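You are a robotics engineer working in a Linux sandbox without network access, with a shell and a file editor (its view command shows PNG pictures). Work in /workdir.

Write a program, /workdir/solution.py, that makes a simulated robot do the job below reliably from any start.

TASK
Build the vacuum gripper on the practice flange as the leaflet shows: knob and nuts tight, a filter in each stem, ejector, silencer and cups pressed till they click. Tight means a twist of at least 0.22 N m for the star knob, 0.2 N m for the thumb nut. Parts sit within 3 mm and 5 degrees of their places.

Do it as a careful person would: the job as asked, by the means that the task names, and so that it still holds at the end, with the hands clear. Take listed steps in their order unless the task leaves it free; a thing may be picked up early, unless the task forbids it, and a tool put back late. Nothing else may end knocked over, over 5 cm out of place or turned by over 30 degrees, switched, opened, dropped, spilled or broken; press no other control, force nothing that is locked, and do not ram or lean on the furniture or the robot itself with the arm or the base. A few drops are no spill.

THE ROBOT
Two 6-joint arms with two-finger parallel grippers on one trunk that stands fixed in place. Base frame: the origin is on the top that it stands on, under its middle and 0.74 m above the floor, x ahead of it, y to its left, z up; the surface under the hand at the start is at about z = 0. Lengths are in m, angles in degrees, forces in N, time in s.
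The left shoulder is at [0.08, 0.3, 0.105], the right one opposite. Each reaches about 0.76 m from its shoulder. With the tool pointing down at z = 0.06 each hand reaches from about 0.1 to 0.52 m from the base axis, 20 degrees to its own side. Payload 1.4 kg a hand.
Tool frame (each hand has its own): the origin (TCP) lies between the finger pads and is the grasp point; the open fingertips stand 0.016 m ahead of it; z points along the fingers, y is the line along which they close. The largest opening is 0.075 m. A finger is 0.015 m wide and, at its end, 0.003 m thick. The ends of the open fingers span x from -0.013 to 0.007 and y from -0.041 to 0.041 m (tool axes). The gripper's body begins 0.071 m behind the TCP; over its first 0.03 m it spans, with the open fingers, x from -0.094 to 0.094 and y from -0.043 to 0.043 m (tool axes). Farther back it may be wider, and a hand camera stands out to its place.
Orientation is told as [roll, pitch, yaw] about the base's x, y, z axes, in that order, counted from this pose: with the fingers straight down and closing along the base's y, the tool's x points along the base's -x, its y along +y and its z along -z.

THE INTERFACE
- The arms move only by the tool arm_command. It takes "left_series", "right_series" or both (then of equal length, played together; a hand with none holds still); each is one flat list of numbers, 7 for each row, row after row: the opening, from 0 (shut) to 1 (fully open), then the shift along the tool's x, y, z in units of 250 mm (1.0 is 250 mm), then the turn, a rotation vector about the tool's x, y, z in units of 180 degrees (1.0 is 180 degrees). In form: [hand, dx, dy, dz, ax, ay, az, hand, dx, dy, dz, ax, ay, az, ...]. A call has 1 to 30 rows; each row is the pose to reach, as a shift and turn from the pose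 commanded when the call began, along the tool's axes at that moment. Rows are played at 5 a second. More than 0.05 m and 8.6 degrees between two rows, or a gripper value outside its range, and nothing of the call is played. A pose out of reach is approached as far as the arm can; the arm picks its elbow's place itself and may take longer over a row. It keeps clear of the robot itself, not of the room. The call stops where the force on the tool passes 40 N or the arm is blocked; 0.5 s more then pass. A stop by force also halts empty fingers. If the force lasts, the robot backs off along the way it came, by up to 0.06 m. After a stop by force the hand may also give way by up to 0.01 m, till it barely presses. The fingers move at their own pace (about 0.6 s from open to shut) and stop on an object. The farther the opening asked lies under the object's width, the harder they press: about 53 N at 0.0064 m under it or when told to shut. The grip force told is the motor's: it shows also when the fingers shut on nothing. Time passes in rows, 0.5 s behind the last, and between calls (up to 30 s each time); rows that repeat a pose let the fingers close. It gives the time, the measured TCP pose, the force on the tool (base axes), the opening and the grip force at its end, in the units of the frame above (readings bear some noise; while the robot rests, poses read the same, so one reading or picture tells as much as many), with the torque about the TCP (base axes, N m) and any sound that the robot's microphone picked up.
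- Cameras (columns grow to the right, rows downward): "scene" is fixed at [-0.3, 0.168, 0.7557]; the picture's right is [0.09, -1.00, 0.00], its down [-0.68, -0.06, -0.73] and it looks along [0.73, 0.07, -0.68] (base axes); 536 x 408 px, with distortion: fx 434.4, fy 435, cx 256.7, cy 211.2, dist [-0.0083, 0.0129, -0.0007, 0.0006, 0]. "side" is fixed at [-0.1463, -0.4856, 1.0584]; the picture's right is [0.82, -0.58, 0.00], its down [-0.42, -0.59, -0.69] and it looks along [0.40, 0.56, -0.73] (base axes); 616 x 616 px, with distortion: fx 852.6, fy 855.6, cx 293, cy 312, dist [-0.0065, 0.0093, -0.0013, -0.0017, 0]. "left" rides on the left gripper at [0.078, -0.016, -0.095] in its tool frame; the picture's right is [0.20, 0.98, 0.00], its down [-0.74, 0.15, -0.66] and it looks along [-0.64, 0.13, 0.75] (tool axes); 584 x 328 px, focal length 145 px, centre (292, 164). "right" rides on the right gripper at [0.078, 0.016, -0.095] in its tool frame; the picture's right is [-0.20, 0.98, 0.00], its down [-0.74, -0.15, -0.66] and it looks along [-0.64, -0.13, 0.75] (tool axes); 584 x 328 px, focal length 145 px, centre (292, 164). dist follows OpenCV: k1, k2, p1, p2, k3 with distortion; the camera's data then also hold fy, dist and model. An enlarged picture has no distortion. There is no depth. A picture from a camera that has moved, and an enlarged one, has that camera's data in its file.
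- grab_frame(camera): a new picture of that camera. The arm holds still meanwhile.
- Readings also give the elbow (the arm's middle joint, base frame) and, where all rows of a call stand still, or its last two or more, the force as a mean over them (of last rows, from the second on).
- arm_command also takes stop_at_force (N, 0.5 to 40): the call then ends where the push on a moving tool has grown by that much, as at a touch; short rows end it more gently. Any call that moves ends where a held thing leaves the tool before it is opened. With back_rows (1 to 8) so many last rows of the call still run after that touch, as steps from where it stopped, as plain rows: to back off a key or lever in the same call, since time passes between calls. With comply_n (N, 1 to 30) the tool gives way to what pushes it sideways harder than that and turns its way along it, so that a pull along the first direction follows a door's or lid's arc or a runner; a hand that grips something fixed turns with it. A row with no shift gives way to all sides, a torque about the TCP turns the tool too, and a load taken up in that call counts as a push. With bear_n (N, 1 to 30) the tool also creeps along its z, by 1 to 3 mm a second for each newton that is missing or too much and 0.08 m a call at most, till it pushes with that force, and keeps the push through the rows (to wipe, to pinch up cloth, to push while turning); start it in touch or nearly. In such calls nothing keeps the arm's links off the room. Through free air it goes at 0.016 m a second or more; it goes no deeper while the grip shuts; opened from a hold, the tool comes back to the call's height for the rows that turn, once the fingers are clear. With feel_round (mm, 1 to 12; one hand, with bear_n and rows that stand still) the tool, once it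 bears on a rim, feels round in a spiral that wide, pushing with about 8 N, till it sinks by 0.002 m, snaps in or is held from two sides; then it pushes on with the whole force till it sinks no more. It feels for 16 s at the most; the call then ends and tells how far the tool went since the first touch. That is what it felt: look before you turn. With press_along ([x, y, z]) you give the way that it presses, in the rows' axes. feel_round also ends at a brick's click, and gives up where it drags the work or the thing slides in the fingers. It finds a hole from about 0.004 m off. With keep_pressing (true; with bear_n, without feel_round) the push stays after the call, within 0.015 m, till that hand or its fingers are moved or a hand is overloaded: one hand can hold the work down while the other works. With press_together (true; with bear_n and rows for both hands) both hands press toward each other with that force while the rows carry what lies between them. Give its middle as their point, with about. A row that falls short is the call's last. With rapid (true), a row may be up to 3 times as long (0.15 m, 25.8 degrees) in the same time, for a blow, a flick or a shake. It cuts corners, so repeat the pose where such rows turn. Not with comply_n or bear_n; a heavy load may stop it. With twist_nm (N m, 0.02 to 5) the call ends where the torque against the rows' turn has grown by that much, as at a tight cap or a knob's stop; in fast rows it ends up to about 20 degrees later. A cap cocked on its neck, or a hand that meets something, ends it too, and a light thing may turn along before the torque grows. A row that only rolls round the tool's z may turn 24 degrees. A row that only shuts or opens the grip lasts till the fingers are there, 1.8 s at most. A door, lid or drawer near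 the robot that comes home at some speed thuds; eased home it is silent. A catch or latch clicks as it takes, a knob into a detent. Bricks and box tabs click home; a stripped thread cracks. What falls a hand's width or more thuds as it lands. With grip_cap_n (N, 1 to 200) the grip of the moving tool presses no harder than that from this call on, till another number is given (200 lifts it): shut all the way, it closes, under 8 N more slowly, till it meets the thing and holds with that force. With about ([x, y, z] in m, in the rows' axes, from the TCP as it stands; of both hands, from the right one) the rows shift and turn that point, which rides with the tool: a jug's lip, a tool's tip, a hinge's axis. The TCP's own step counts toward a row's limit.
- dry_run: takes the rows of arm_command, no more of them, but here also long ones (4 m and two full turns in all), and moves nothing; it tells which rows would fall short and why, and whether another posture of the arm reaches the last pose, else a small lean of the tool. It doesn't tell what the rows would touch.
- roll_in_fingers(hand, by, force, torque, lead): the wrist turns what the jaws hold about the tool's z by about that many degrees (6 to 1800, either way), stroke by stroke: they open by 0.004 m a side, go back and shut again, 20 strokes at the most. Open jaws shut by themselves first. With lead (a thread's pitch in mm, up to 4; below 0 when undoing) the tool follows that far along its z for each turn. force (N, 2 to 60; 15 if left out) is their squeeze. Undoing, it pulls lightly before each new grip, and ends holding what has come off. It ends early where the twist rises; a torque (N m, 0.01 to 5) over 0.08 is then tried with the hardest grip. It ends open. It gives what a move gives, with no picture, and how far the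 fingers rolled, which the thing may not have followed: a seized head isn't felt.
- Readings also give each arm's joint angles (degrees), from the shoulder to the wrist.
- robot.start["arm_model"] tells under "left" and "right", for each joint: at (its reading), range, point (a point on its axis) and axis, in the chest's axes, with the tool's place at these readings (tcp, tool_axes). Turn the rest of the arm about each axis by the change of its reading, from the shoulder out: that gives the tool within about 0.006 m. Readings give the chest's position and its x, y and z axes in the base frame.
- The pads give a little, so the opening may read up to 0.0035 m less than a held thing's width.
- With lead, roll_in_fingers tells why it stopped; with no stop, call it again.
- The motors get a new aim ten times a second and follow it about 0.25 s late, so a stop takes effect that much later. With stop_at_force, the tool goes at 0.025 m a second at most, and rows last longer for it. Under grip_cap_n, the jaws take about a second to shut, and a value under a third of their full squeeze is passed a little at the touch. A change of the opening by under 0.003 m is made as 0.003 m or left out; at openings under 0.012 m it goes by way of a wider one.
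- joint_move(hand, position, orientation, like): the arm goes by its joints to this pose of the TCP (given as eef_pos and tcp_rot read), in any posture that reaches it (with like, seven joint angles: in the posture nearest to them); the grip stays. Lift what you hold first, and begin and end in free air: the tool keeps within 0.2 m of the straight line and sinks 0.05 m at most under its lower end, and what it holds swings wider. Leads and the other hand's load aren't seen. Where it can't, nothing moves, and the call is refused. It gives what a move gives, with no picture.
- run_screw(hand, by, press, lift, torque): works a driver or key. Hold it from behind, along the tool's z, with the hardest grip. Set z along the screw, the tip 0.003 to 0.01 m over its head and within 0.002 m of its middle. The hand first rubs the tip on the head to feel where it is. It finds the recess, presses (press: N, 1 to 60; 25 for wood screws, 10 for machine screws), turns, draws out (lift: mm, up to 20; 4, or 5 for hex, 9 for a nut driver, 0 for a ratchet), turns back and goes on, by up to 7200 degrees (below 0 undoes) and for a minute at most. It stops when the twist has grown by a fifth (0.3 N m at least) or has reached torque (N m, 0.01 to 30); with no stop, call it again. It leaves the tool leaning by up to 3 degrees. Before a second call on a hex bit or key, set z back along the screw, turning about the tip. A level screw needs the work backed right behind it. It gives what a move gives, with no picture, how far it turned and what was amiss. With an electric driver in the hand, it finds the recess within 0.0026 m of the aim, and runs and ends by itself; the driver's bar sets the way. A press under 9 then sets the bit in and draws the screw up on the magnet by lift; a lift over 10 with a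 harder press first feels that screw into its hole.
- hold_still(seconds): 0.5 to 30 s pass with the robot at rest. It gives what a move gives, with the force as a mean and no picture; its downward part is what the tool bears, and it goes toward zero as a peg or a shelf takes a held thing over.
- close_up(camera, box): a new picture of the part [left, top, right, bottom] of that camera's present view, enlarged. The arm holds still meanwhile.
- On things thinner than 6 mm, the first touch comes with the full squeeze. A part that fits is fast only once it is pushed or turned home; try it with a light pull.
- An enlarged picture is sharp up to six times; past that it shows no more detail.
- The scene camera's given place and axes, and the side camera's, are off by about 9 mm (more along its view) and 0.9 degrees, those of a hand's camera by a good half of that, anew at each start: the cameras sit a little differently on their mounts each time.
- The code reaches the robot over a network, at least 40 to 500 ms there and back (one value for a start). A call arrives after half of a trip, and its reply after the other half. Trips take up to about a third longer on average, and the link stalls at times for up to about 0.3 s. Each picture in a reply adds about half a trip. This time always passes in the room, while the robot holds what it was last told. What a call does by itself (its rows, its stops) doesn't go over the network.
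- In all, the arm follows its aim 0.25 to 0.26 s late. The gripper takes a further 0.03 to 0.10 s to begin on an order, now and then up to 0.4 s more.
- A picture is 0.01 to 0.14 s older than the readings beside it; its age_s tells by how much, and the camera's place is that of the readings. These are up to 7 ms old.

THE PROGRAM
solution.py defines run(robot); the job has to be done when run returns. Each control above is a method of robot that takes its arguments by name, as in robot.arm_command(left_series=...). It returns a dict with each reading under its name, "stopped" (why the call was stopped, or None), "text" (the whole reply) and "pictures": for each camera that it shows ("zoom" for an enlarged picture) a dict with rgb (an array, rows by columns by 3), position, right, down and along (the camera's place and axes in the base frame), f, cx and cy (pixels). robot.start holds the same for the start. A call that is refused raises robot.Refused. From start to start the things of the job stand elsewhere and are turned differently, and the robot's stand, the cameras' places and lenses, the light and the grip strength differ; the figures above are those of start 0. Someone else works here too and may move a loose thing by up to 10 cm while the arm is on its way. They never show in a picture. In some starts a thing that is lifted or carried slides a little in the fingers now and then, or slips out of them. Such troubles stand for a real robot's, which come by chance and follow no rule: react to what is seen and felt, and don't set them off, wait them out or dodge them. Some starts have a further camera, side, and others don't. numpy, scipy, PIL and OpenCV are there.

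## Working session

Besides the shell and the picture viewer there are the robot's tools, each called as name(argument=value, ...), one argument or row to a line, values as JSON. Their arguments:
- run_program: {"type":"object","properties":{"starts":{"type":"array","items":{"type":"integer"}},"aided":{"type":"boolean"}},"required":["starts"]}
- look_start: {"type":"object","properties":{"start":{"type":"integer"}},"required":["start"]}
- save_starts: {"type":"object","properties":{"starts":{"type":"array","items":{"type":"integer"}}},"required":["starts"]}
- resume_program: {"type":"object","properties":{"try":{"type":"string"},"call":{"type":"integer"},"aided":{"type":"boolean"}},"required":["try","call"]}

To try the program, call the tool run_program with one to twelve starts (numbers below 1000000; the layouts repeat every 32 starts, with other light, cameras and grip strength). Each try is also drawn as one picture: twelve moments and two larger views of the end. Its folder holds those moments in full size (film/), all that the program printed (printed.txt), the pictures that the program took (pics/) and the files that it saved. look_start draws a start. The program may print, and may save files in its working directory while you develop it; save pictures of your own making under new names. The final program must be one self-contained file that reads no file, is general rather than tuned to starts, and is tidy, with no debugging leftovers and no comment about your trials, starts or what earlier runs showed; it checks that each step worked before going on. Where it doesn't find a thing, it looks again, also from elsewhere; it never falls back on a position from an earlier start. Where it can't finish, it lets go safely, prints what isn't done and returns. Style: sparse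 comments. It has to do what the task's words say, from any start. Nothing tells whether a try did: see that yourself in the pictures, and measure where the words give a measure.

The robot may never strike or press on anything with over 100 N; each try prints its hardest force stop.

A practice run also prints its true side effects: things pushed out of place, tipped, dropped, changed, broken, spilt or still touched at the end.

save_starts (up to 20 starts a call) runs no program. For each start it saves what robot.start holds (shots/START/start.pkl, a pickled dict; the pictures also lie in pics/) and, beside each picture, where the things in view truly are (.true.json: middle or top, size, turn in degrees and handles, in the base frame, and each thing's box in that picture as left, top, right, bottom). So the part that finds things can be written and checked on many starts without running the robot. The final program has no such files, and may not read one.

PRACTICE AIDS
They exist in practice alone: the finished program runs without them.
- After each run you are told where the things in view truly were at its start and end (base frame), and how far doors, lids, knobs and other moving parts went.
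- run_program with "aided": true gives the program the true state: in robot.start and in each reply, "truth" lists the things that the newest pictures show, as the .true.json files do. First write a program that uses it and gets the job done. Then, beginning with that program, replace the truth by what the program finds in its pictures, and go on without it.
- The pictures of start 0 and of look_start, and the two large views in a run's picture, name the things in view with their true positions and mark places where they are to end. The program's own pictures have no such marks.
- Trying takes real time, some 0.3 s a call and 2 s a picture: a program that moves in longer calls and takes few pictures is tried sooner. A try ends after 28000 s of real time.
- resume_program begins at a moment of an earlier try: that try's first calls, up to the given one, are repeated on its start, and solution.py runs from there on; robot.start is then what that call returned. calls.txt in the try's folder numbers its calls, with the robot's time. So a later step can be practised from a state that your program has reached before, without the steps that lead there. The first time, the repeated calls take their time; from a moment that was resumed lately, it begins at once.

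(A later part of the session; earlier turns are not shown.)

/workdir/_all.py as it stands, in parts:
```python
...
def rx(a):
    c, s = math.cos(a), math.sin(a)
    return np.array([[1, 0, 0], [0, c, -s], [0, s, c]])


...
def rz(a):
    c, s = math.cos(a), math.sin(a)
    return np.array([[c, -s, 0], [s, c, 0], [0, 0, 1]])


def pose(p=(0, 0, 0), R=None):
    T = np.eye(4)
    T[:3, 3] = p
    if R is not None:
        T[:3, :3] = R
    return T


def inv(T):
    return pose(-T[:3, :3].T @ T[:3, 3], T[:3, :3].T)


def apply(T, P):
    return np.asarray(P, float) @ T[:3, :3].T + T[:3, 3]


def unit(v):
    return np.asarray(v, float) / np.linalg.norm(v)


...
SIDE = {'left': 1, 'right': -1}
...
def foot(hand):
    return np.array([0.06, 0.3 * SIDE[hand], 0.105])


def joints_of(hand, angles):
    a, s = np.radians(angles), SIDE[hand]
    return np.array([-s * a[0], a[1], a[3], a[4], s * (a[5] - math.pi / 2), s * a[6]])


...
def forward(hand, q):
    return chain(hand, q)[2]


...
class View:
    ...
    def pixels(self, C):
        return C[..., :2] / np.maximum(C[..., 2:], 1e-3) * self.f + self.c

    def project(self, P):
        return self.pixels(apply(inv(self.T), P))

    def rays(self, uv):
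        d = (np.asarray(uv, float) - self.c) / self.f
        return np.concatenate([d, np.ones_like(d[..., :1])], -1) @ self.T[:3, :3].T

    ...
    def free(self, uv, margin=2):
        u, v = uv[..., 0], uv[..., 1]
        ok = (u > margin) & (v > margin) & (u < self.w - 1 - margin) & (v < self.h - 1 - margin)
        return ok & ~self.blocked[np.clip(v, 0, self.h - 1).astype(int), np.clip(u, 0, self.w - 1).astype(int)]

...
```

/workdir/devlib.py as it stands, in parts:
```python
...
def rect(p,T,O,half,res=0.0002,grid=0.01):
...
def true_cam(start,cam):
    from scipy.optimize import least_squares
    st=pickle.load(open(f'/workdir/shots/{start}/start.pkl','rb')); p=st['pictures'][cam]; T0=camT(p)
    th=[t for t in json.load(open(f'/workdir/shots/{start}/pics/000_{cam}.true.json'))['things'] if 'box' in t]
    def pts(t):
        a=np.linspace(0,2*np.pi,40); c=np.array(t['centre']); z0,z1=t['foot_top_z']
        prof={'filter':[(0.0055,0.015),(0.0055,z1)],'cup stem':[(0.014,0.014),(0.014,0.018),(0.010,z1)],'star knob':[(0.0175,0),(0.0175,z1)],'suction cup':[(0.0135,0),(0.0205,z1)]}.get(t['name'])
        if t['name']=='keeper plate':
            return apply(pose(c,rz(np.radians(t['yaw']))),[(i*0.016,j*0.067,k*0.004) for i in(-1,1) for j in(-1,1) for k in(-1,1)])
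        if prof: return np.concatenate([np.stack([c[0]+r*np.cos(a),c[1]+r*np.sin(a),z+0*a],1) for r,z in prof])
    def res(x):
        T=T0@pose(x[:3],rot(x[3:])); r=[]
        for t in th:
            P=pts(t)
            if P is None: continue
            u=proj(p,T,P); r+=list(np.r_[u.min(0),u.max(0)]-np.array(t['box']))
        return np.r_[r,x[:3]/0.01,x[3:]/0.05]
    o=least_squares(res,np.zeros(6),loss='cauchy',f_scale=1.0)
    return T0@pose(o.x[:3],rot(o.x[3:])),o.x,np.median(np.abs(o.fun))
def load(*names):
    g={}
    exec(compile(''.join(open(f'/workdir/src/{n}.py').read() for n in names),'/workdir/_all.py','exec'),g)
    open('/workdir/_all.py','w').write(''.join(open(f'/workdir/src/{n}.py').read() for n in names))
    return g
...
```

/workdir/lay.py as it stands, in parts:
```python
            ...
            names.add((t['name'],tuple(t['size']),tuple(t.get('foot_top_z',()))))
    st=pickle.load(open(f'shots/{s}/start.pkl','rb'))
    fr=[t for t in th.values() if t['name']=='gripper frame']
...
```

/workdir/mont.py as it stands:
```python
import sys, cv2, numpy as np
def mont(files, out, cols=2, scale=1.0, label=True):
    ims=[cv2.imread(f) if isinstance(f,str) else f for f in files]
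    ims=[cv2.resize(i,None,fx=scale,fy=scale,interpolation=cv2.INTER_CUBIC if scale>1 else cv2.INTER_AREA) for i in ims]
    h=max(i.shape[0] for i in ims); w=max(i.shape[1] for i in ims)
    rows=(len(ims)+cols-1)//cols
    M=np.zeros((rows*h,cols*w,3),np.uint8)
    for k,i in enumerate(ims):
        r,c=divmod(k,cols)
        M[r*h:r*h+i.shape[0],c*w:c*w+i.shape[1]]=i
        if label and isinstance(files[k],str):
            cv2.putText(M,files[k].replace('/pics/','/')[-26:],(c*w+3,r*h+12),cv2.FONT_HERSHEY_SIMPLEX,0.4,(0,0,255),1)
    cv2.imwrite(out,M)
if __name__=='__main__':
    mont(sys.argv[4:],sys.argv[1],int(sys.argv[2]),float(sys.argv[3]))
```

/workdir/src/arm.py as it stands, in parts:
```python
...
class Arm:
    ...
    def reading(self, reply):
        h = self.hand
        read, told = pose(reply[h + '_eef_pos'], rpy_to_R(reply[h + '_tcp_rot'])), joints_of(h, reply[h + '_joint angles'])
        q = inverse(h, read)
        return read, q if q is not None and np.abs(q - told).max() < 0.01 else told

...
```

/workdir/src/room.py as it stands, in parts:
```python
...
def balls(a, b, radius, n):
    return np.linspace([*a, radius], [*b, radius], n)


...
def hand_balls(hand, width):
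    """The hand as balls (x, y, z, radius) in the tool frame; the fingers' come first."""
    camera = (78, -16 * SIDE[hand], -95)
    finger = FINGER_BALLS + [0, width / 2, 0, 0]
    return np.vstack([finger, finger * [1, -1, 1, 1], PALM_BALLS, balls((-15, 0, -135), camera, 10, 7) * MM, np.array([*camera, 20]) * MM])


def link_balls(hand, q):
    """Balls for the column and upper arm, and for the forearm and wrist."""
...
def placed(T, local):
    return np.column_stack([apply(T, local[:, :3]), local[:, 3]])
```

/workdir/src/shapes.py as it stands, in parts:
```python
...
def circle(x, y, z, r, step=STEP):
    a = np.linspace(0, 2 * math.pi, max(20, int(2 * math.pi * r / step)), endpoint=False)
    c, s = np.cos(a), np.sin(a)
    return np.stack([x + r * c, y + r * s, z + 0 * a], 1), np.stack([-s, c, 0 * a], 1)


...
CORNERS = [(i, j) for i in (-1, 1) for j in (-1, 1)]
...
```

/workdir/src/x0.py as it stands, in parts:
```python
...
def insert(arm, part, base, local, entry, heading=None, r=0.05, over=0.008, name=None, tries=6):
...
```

```bash
cd /workdir && grep -v ' look ' runs/020_start0/notes.txt | cut -c1-170 | head -60; grep -v ' look ' runs/021_start0/notes.txt | cut -c1-420|head; grep -v ' look ' runs/023_start0/notes.txt | cut -c1-150 | head -40
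```

```text
[54] gap [-2.62  0.61 -1.61] [-0.8 -0.2  0.4]
[55] grabbed knob width 0.0342 force 53.3 [-0.5 -0.  20.5] [180.   -0.2 180. ]
[57] lifted [ 0.1 -0.2 -1.2] 0.0342
[59] [ 0.6  0.3 20.8] [179.7  -0.5 180. ]
[59] checkpoint knob held
[68] [-0.7 -0.7 16.7] [-0.1  0.6 84.1]
[68] checkpoint knob over
[69] push 14 [ 0.8  0.2 13.2] [-0.1  0.2 84. ] [0.4 0.6 1.6] [-0.02  0.02  0.04] [([0.451, 0.26, 0.081], -93.0, 1, [0.073, 0.089])]
[70] push 10 [-0.1 -1.7  8.5] [-0.2  0.5 84.2] [-3.4  0.2 -2. ] [-0.01 -0.03 -0.04] [([0.45, 0.26, 0.077], -93.0, 1, [0.068, 0.085])]
[71] push 6 [1.2 0.2 6.7] [-0.2  0.3 84.1] [ 1.3  0.4 -0.2] [-0.05  0.01  0.03] [([0.451, 0.26, 0.075], -93.0, 1, [0.066, 0.083])]
[72] push 2 [0.5 0.1 5.3] [-0.1  0.1 84.2] [ 0.  -0.2  1.7] [ 0.   -0.03 -0.01] [([0.451, 0.26, 0.074], -93.0, 0, [0.065, 0.082])]
[73] [0.5 0.9 5.7] [-0.2 -0.  84.2] [([0.451, 0.26, 0.074], -93.0, 0, [0.065, 0.082])]
[73] checkpoint knob on
[74] 175.0 ['fingers rolled: 230.0', 'strokes: 4'] [ 0.9 -1.5  5.9] [-0.2 -0.5 37.1] [ 0.1  1.1 -0.9] [-0.05  0.01  0.02] 0.0745
[75] [([0.451, 0.26, 0.073], 39.0, 0, [0.065, 0.081])]
[76] 233.4 ['fingers rolled: 720.0', 'strokes: 5'] [-3.5 -3.7  2.3] [ 0.2 -0.3 37.5] [ 0.  -0.9 -0.5] [-0.02  0.02 -0.03] 0.0536
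[77] [([0.451, 0.26, 0.07], 38.0, 0, [0.062, 0.078])]
[78] 290.3 ['fingers rolled: 720.0', 'strokes: 5'] [-3.4 -4.5 -2.5] [-0.3 -0.1 38.1] [ 0.1 -0.1  0.3] [-0.02  0.03  0.  ] 0.0526
[79] [([0.451, 0.26, 0.068], 38.0, 0, [0.06, 0.076])]
[80] checkpoint knob nearly
[81] 345.3 the twist at the wrist rose to the torque asked for ['fingers rolled: 507.0', 'strokes: 5', 'stopped: the twist at the wrist rose to the torque asked for'] [ 2.6  0.  17.7] [ 179.7    0.5 -113.5] [-0.1  0.6  0.8] [ 0.01  0.   -0.02] 0.0529
[82] [([0.451, 0.26, 0.066], -114.0, 0, [0.058, 0.074])]
[82] checkpoint knob rolled
[83] 392.0 the twist at the wrist rose to the torque asked for ['fingers rolled: 115.0', 'strokes: 3', 'stopped: the twist at the wrist rose to the torque asked for'] [ 0.3 -0.8 13.6] [177.8  -1.6   1.8] [-0.3  0.1  0.3] [ 0.03  0.01 -0.03] 0.0749
[84] [([0.451, 0.26, 0.066], -117.0, 0, [0.058, 0.074])]
[84] checkpoint knob rolled
[85] 414.1 the twist at the wrist rose to the torque asked for ['fingers rolled: 107.0', 'strokes: 3', 'stopped: the twist at the wrist rose to the torque asked for'] [ 3.5 -3.7 15.3] [179.8  -2.5 -58.3] [-1.2  0.3 -0.1] [ 0.   -0.01 -0.02] 0.0533
[86] [([0.451, 0.26, 0.066], -119.0, 0, [0.058, 0.074])]
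[86] checkpoint knob rolled
[115] tilt 10.0
[123] gap [-1.66  0.99 -1.11] [-0.9  1.5 -0.5]
[124] grabbed stem width 0.0209 force 53.3 [ 4.9 -0.  33.6] [180. -10. 180.]
[126] lifted [ 1.  -0.8 -0.7] 0.0209
[128] [ 5.7  0.1 33.6] [-179.7  -10.1 -180. ]
[128] checkpoint held
[136] try [-1.4 -0.2 14.7] [  0.3   0.1 142.6] -> [0.1 0.1 0.1] [  0.2   0.3 142.5] [1.  0.1 1. ]
[137] push -6 [-0.3 -0.7 -0.6] [  0.2  -0.6 142.6] [ 0.  -0.6  3.9] [-0.04  0.03  0.02]
[138] [-0.6 -0.5 -0.3] [  0.2  -0.6 142.7] [([0.478, 0.357, 0.073], -86.0, 1, [0.048, 0.098])]
[142] released [ 0.2 -0.2  0.7] [ 0.  -0.1 -0. ] [([0.478, 0.357, 0.073], -86.0, 0, [0.048, 0.098])]
[142] checkpoint placed
[142] tilt 19.0
[150] gap [ 0.6   0.01 -0.89] [-0.3  0.1 -0.5]
[151] grabbed stem width 0.0209 force 53.1 [ 6.3 -0.  34.3] [180.  -19.1 180. ]
[153] lifted [ 0.7  0.  -0.5] 0.0209
[155] [ 7.4  0.2 34.2] [-179.8  -19.4  180. ]
[155] checkpoint held
[163] try [-0.9 -0.9 15. ] [  0.1   0.2 133.4] -> [-0.5  1.1  9.3] [  0.2  -0.6 133.3] [ 0.9 -0.3  4.1]
[169] try [ 1.6 -1.7 17.6] [  0.1  -0.  133.5] -> [ 0.8 -0.4 -0.3] [  0.1   0.5 133.5] [-0.2  0.   1.3]
[170] push -6 [ 0.2 -0.7 -0.2] [  0.1  -0.1 133.4] [ 0.3 -1.1  2.2] [0.02 0.06 0.  ]
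[171] [-0.  -0.4  0.1] [ -0.   -0.1 133.4] [([0.478, 0.357, 0.073], -86.0, 0, [0.048, 0.098]), ([0.549, 0.286, 0.073], -89.0, 1, [0.048, 0.098])]
[175] released [ 0.1 -0.2  0.4] [-0.3 -0.3 -0. ] [([0.478, 0.357, 0.073], -86.0, 0, [0.048, 0.098]), ([0.548, 0.286, 0.073], -89.0, 0, [0.048, 0.098])
[175] checkpoint placed
[175] tilt 10.0
[183] gap [-2.17  0.09 -1.34] [ 1.3 -0.1  0.2]
[184] grabbed stem width 0.0209 force 53.0 [ 4.8 -0.  34.1] [180.  -10.3 180. ]
[186] lifted [-0.6  0.2 -0.1] 0.0209
[188] [ 5.7 -0.5 33.2] [ 178.9  -10.1 -180. ]
[188] checkpoint held
[196] try [-0.8  0.  14.1] [  0.2   0.1 114.4] -> [ 0.6 -0.1 -0.2] [ -0.1   0.3 114.3] [ 1.  -1.   0.3]
[197] push -6 [ 0.3 -0.1 -0.7] [ -0.1   0.3 114.4] [ 0.3 -0.7  4.3] [0.05 0.03 0.  ]
[198] [-0.1  0.4  0.1] [ -0.1   0.2 114.4] [([0.478, 0.357, 0.073], -86.0, 0, [0.048, 0.098]), ([0.548, 0.286, 0.073], -89.0, 0, [0.048, 0.098]), ([0.
[202] released [-0.   0.1  0.7] [-0.1 -0.1  0. ] [([0.478, 0.357, 0.073], -86.0, 0, [0.048, 0.098]), ([0.548, 0.286, 0.073], -89.0, 0, [0.048, 0.098])
[202] checkpoint placed
[202] tilt 10.0
[210] gap [-0.08  1.52 -1.67] [ 0.5 -0.3  0.8]
[211] grabbed stem width 0.0205 force 53.5 [ 4.6  0.  34.1] [180.  -10.6 180. ]
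[213] lifted [-0.4 -0.4 -0.6] 0.0205
[215] [ 5.6  0.5 33.5] [-179.2  -10.4 -180. ]
[215] checkpoint held
```

```bash
cd /workdir && rm -f v/*.png && cat > /tmp/c.py <<'E'
import sys; sys.path.insert(0,'/workdir')
from devlib import *
g=load('kin','shapes','vision','world','arm','room'); globals().update(g)
L=pickle.load(open('lay.pkl','rb'))
ims=[]
for s,c in ((1,'side'),(10,'side'),(5,'side'),(21,'side'),(3,'scene'),(6,'scene'),(13,'scene'),(8,'side')):
    st=pickle.load(open(f'shots/{s}/start.pkl','rb')); v=View(st['pictures'][c]); v.T=L[s]['cams'][c]
    im=v.rgb[:,:,::-1].copy()
    M=np.vstack([balls((0,0,0.01),(0,0,0.06),0.05,2),balls((-0.005,0,0.11),(-0.10,0,0.58),0.026,12),balls((-0.10,0,0.58),(-0.10,0,0.80),0.026,5),balls((-0.1,-0.05,0.85),(-0.1,0.05,0.85),0.05,3)])
    B=[M]
    for h in SIDE:
        q=joints_of(h,st[h+'_joint angles']); B+=list(link_balls(h,q))+[placed(forward(h,q),hand_balls(h,0.075)[-28:])]
    for b in np.vstack(B):
        C=apply(inv(v.T),b[:3])
        if C[2]>0.05: cv2.circle(im,tuple(int(x) for x in v.pixels(C)),int(v.f[0]*b[3]/C[2]),(0,255,255),1)
    cv2.putText(im,f'{s} {c}',(4,14),0,0.5,(0,0,255),1); ims.append(im)
mont(ims,'v/a.png',4,0.8)
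E
python3 /tmp/c.py
```

```text
(no output)
```

View /workdir/v/a.png

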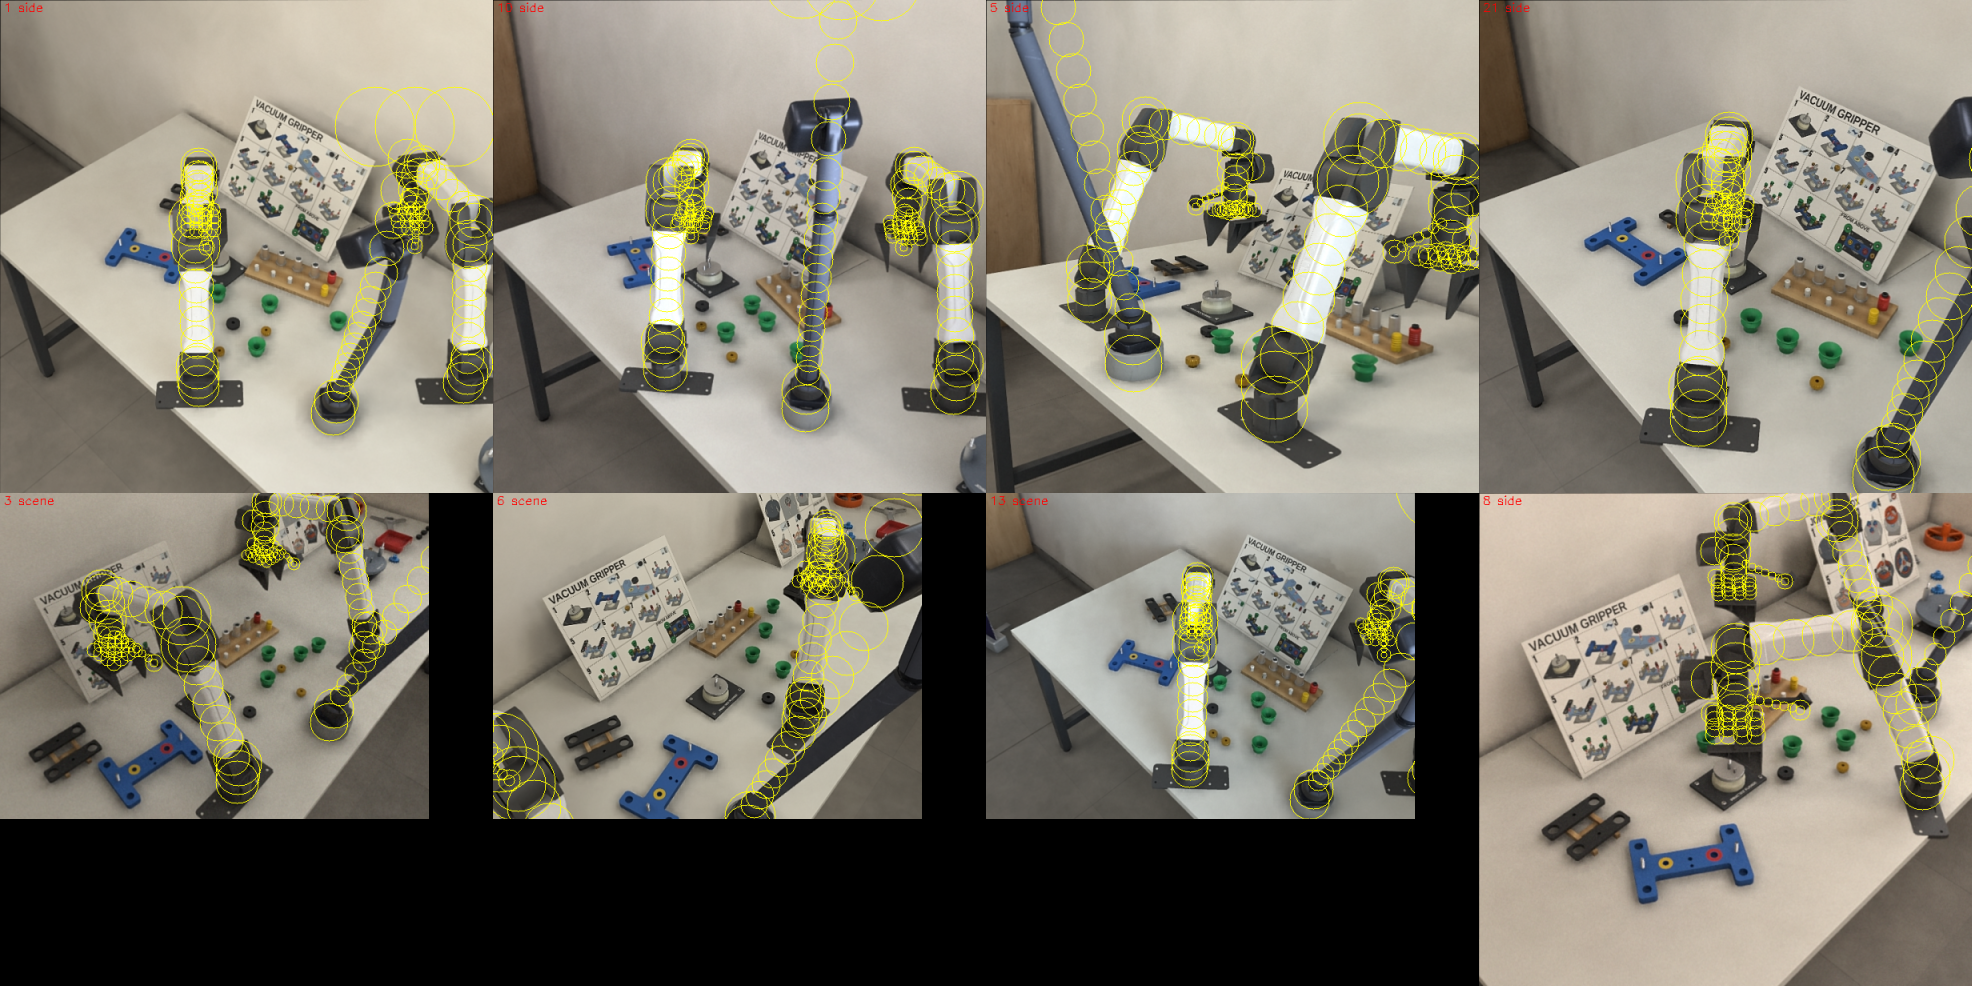

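```bash
cd /workdir && rm -f v/*.png && cat > /tmp/c.py <<'E'
import sys; sys.path.insert(0,'/workdir')
from devlib import *
g=load('kin','shapes','vision','world','arm','room'); globals().update(g)
L=pickle.load(open('lay.pkl','rb'))
def view(s,c):
    st=pickle.load(open(f'shots/{s}/start.pkl','rb')); v=View(st['pictures'][c]); v.T=L[s]['cams'].get(c,v.T); return v
def tri(obs):
    A=np.zeros((3,3));b=np.zeros(3)
    for s,c,uv in obs:
        v=view(s,c); d=unit(v.rays(np.array(uv,float))); P=np.eye(3)-np.outer(d,d); A+=P; b+=P@v.T[:3,3]
    return np.linalg.solve(A,b)
print(tri([(1,'side',(485,402)),(10,'side',(414,269)),(5,'side',(44,41))]))
print(tri([(1,'side',(458,310)),(10,'side',(412,156)),(21,'side',(612,175))]))
from collections import defaultdict
S=defaultdict(list)
for s in range(32):
  for c in ('side','scene'):
    v=view(s,c); st=pickle.load(open(f'shots/{s}/start.pkl','rb'))
    B=np.vstack([np.vstack(list(link_balls(h,joints_of(h,st[h+'_joint angles'])))+[placed(forward(h,joints_of(h,st[h+'_joint angles'])),hand_balls(h,0.075))]) for h in SIDE]+[balls((0,0,0),(-0.17,0,0.56),0.04,20)])
    def take(n,P):
        for p in np.atleast_2d(P):
            e=v.T[:3,3]; d=unit(p-e); t=(B[:,:3]-e)@d
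            if (np.linalg.norm(B[:,:3]-e-t[:,None]*d,axis=1)<B[:,3]+0.02).any(): continue
            u=v.project(p)
            if v.free(u): S[n].append(v.image[int(round(u[1])),int(round(u[0]))])
    for t in L[s]['things']:
        T=pose([*t['centre'][:2],0],rz(np.radians(t['yaw'])))
        if t['name']=='gripper frame': take('frame',apply(T,[(0.02,0.015,0.016),(-0.087,0.025,0.016)])); take('table',apply(T,[(0,0.05,0),(0,-0.05,0)]))
        if t['name']=='keeper plate': take('keeper',apply(T,[(0,0.02,0.02),(0,-0.02,0.02)]))
        if t['name']=='suction cup': take('cup',apply(T,[(0,0,0.02),(0,0,0.03)]))
        if t['name']=='star knob': take('knob',apply(T,[(0.01,0,0.016),(-0.01,0,0.016)]))
        if t['name']=='cup stem': take('stem',apply(T,[(0,0,0.03)])); take('tray',apply(T,[(0.02,-0.03,0.014)]))
        if t['name']=='filter': take('filter',apply(T,[(0,0,0.026)]))
    take('flange',apply(L[s]['flange'],[(0.05,0,0.008),(-0.05,0,0.008)]))
for n,a in S.items():
    a=np.array(a); lev=a.mean(1); ch=a/(lev[:,None]+0.05)
    q=lambda x:np.percentile(x,[3,50,97]).round(2)
    print(n,len(a),'level',q(lev),'b-r',q(ch[:,2]-ch[:,0]),'g-rb',q(ch[:,1]-(ch[:,0]+ch[:,2])/2),'r-g',q(ch[:,0]-ch[:,1]))
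# yellow-ish pixels
ims=[]
for s,c in ((1,'side'),(6,'side'),(9,'side'),(7,'side'),(3,'scene'),(0,'left'),(6,'right'),(12,'scene')):
    v=view(s,c); a=cv2.GaussianBlur(v.image,(0,0),0.7); lev=a.mean(2,keepdims=True); ch=a/(lev+0.05)
    y=(ch[...,0]+ch[...,1])/2-ch[...,2]
    ims.append(cv2.applyColorMap(np.uint8(np.clip(y/1.3,0,1)*255),cv2.COLORMAP_TURBO))
mont(ims,'v/a.png',4,0.7)
E
python3 /tmp/c.py
```

```text
[-0.1606 -0.0033  0.5431]
[-0.1082  0.0248  0.6538]
stem 231 level [0.51 0.6  0.95] b-r [-0.34 -0.24  0.04] g-rb [-0.02  0.01  0.03] r-g [-0.01  0.11  0.16]
tray 231 level [0.53 0.6  0.68] b-r [-0.57 -0.49 -0.38] g-rb [-0.    0.02  0.06] r-g [0.17 0.22 0.25]
filter 234 level [0.97 1.11 1.21] b-r [-0.01  0.01  0.04] g-rb [-0.01 -0.    0.01] r-g [-0.02 -0.01  0.01]
keeper 144 level [0.22 0.26 0.35] b-r [0.   0.05 0.1 ] g-rb [-0.04 -0.01  0.02] r-g [-0.05 -0.02  0.03]
knob 100 level [0.23 0.28 0.38] b-r [0.02 0.07 0.11] g-rb [-0.04 -0.01  0.04] r-g [-0.07 -0.03  0.01]
cup 443 level [0.01 0.17 0.34] b-r [0.   0.35 0.49] g-rb [0.08 0.75 1.23] r-g [-1.42 -0.94 -0.1 ]
flange 85 level [0.23 0.28 0.81] b-r [-0.03  0.07  0.14] g-rb [-0.03 -0.01  0.03] r-g [-0.07 -0.02  0.02]
table 55 level [0.89 1.   1.07] b-r [-0.01  0.01  0.05] g-rb [-0.01 -0.    0.01] r-g [-0.02 -0.    0.01]
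frame 57 level [0.49 0.54 0.61] b-r [0.85 1.   1.06] g-rb [-0.16 -0.14 -0.12] r-g [-0.38 -0.36 -0.29]
```

View /workdir/v/a.png

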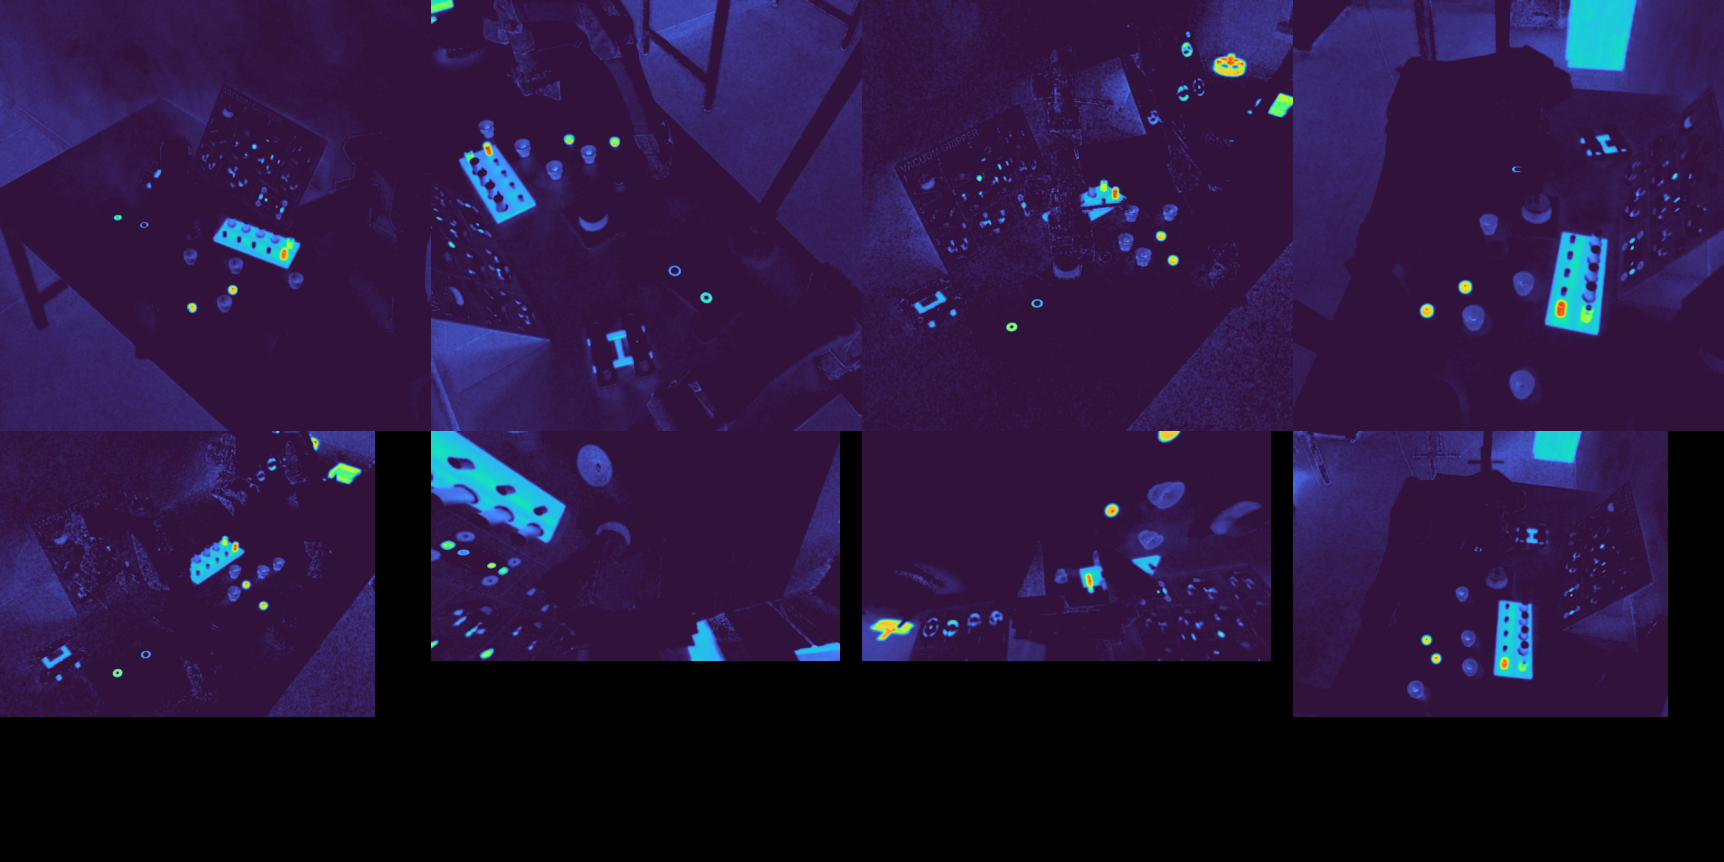

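```bash
cd /workdir && rm -f v/*.png && cat > /tmp/c.py <<'E'
import sys; sys.path.insert(0,'/workdir')
from devlib import *
g=load('kin','shapes','vision','world','arm','room'); globals().update(g)
L=pickle.load(open('lay.pkl','rb'))
ims=[]
for s,c in ((14,'side'),(27,'side'),(27,'scene'),(14,'scene'),(6,'side'),(23,'side')):
    st=pickle.load(open(f'shots/{s}/start.pkl','rb')); v=View(st['pictures'][c]); v.T=L[s]['cams'][c]
    im=v.rgb[:,:,::-1].copy(); F=L[s]['flange']
    def poly(P,col):
        P=np.array(P+P[:1],float); P=np.vstack([np.linspace(a,b,30) for a,b in zip(P,P[1:])]); C=apply(inv(v.T)@F,P)
        for u in v.pixels(C[C[:,2]>0.1]): cv2.circle(im,tuple(int(x) for x in u),1,col,-1)
    poly([(-.22,.22,0),(.22,.22,0),(.22,.37,.26),(-.22,.37,.26)],(0,0,255))
    poly([(-.6,-.4,0),(.6,-.4,0),(.6,.42,0),(-.6,.42,0)],(0,255,0))
    for h in SIDE:
        for u in v.project(foot(h)*[1,1,0]+np.array([(i*.036,j*.1,0.01) for i,j in CORNERS])): cv2.circle(im,tuple(int(x) for x in u),2,(0,255,255),-1)
    cv2.putText(im,f'{s} {c}',(4,14),0,0.5,(0,0,255),1); ims.append(im)
mont(ims,'v/a.png',3,1)
E
python3 /tmp/c.py
```

```text
(no output)
```

View /workdir/v/a.png

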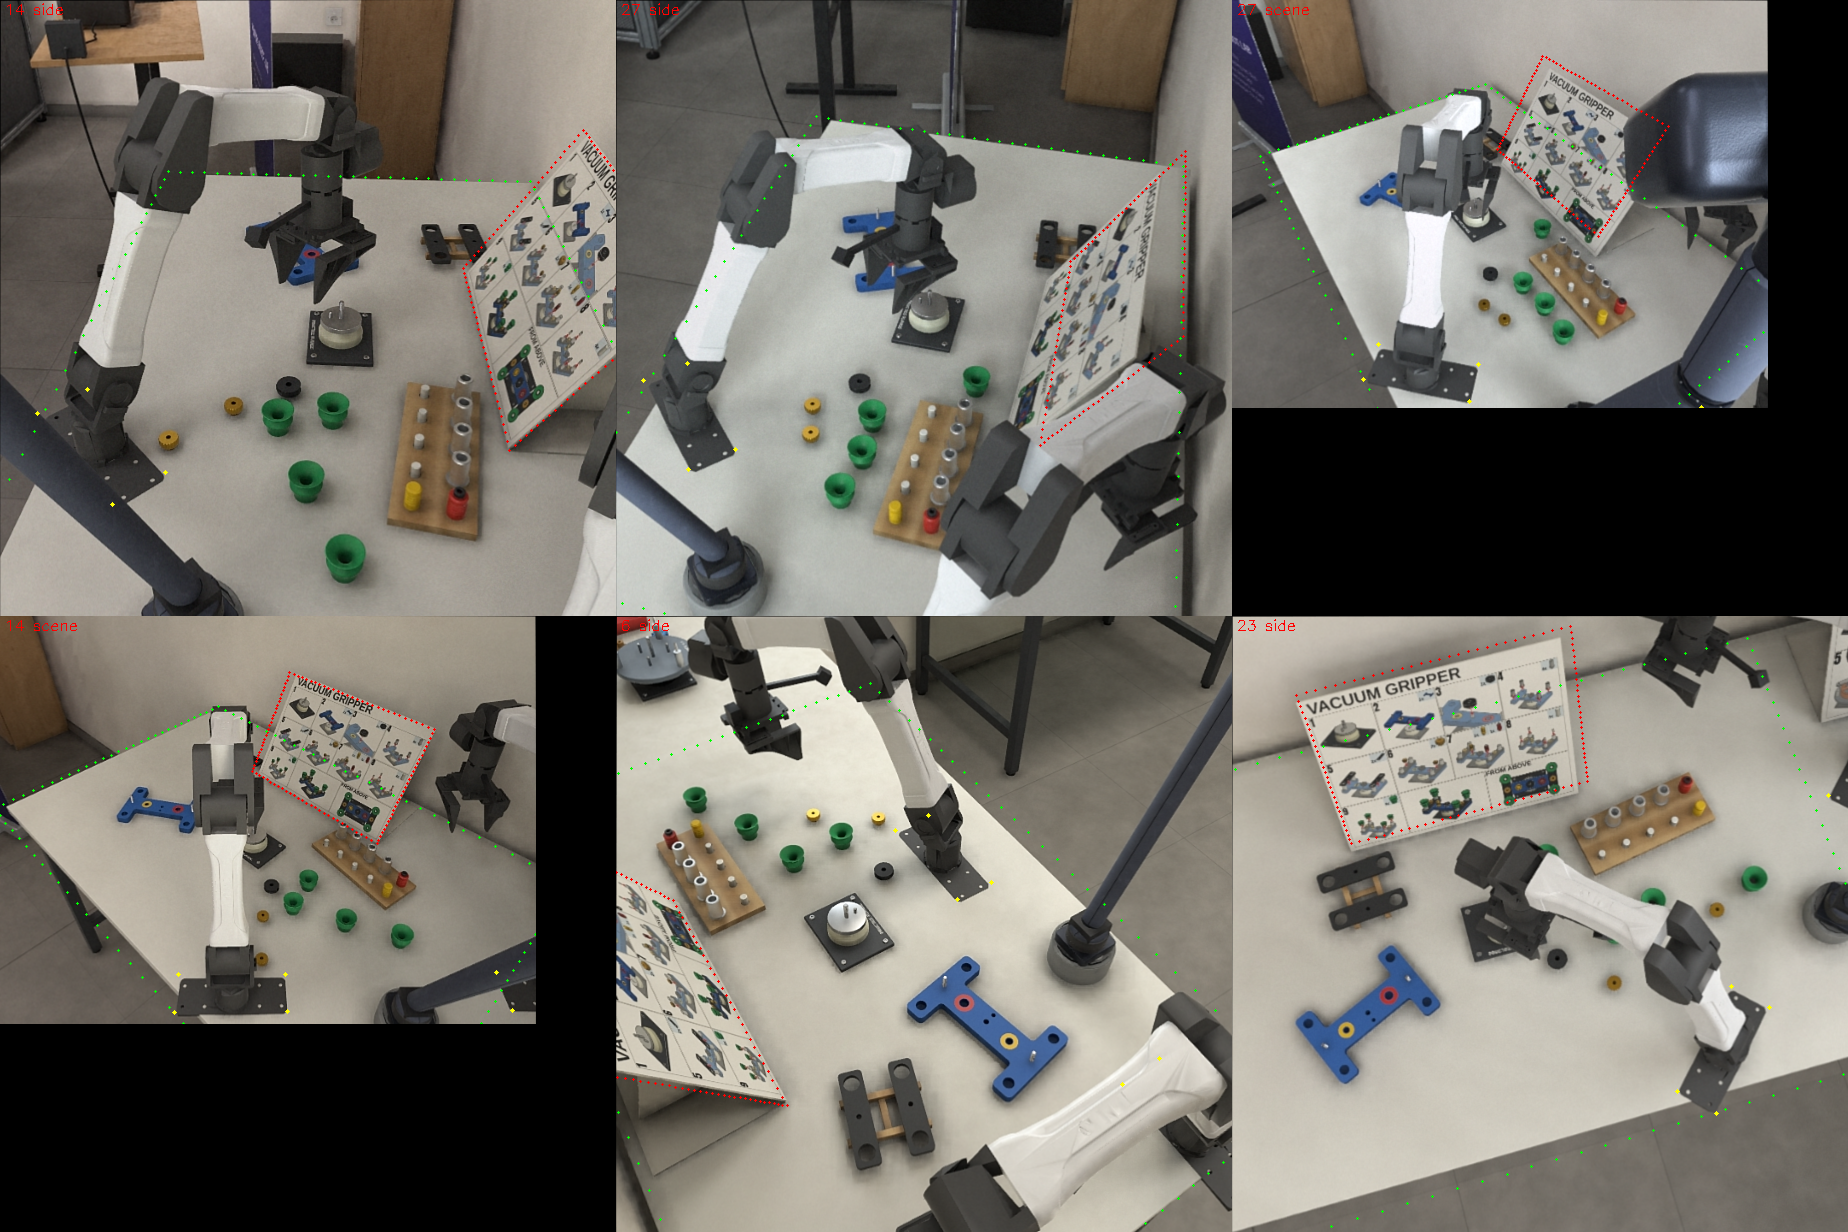

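```bash
cd /workdir && rm -f v/*.png && cat > /tmp/c.py <<'E'
import sys; sys.path.insert(0,'/workdir')
from devlib import *
L=pickle.load(open('lay.pkl','rb'))
ims=[]
for s in range(32):
    st=pickle.load(open(f'shots/{s}/start.pkl','rb')); F=L[s]['flange']; O=F@pose([0,0.295,0.13],rx(math.radians(60)))
    c=max(('scene','side'),key=lambda c:unit(L[s]['cams'][c][:3,3]-O[:3,3])@O[:3,2]+(0.15 if c=='scene' else 0))
    im=rect(st['pictures'][c],L[s]['cams'][c],O,(0.30,0.22),0.002,0)
    cv2.rectangle(im,(40,35),(260,185),(0,0,255),1); cv2.putText(im,f'{s} {c}',(4,14),0,0.5,(0,0,255),1); ims.append(im)
mont(ims,'v/a.png',6,1)
E
python3 /tmp/c.py
```

```text
(no output)
```

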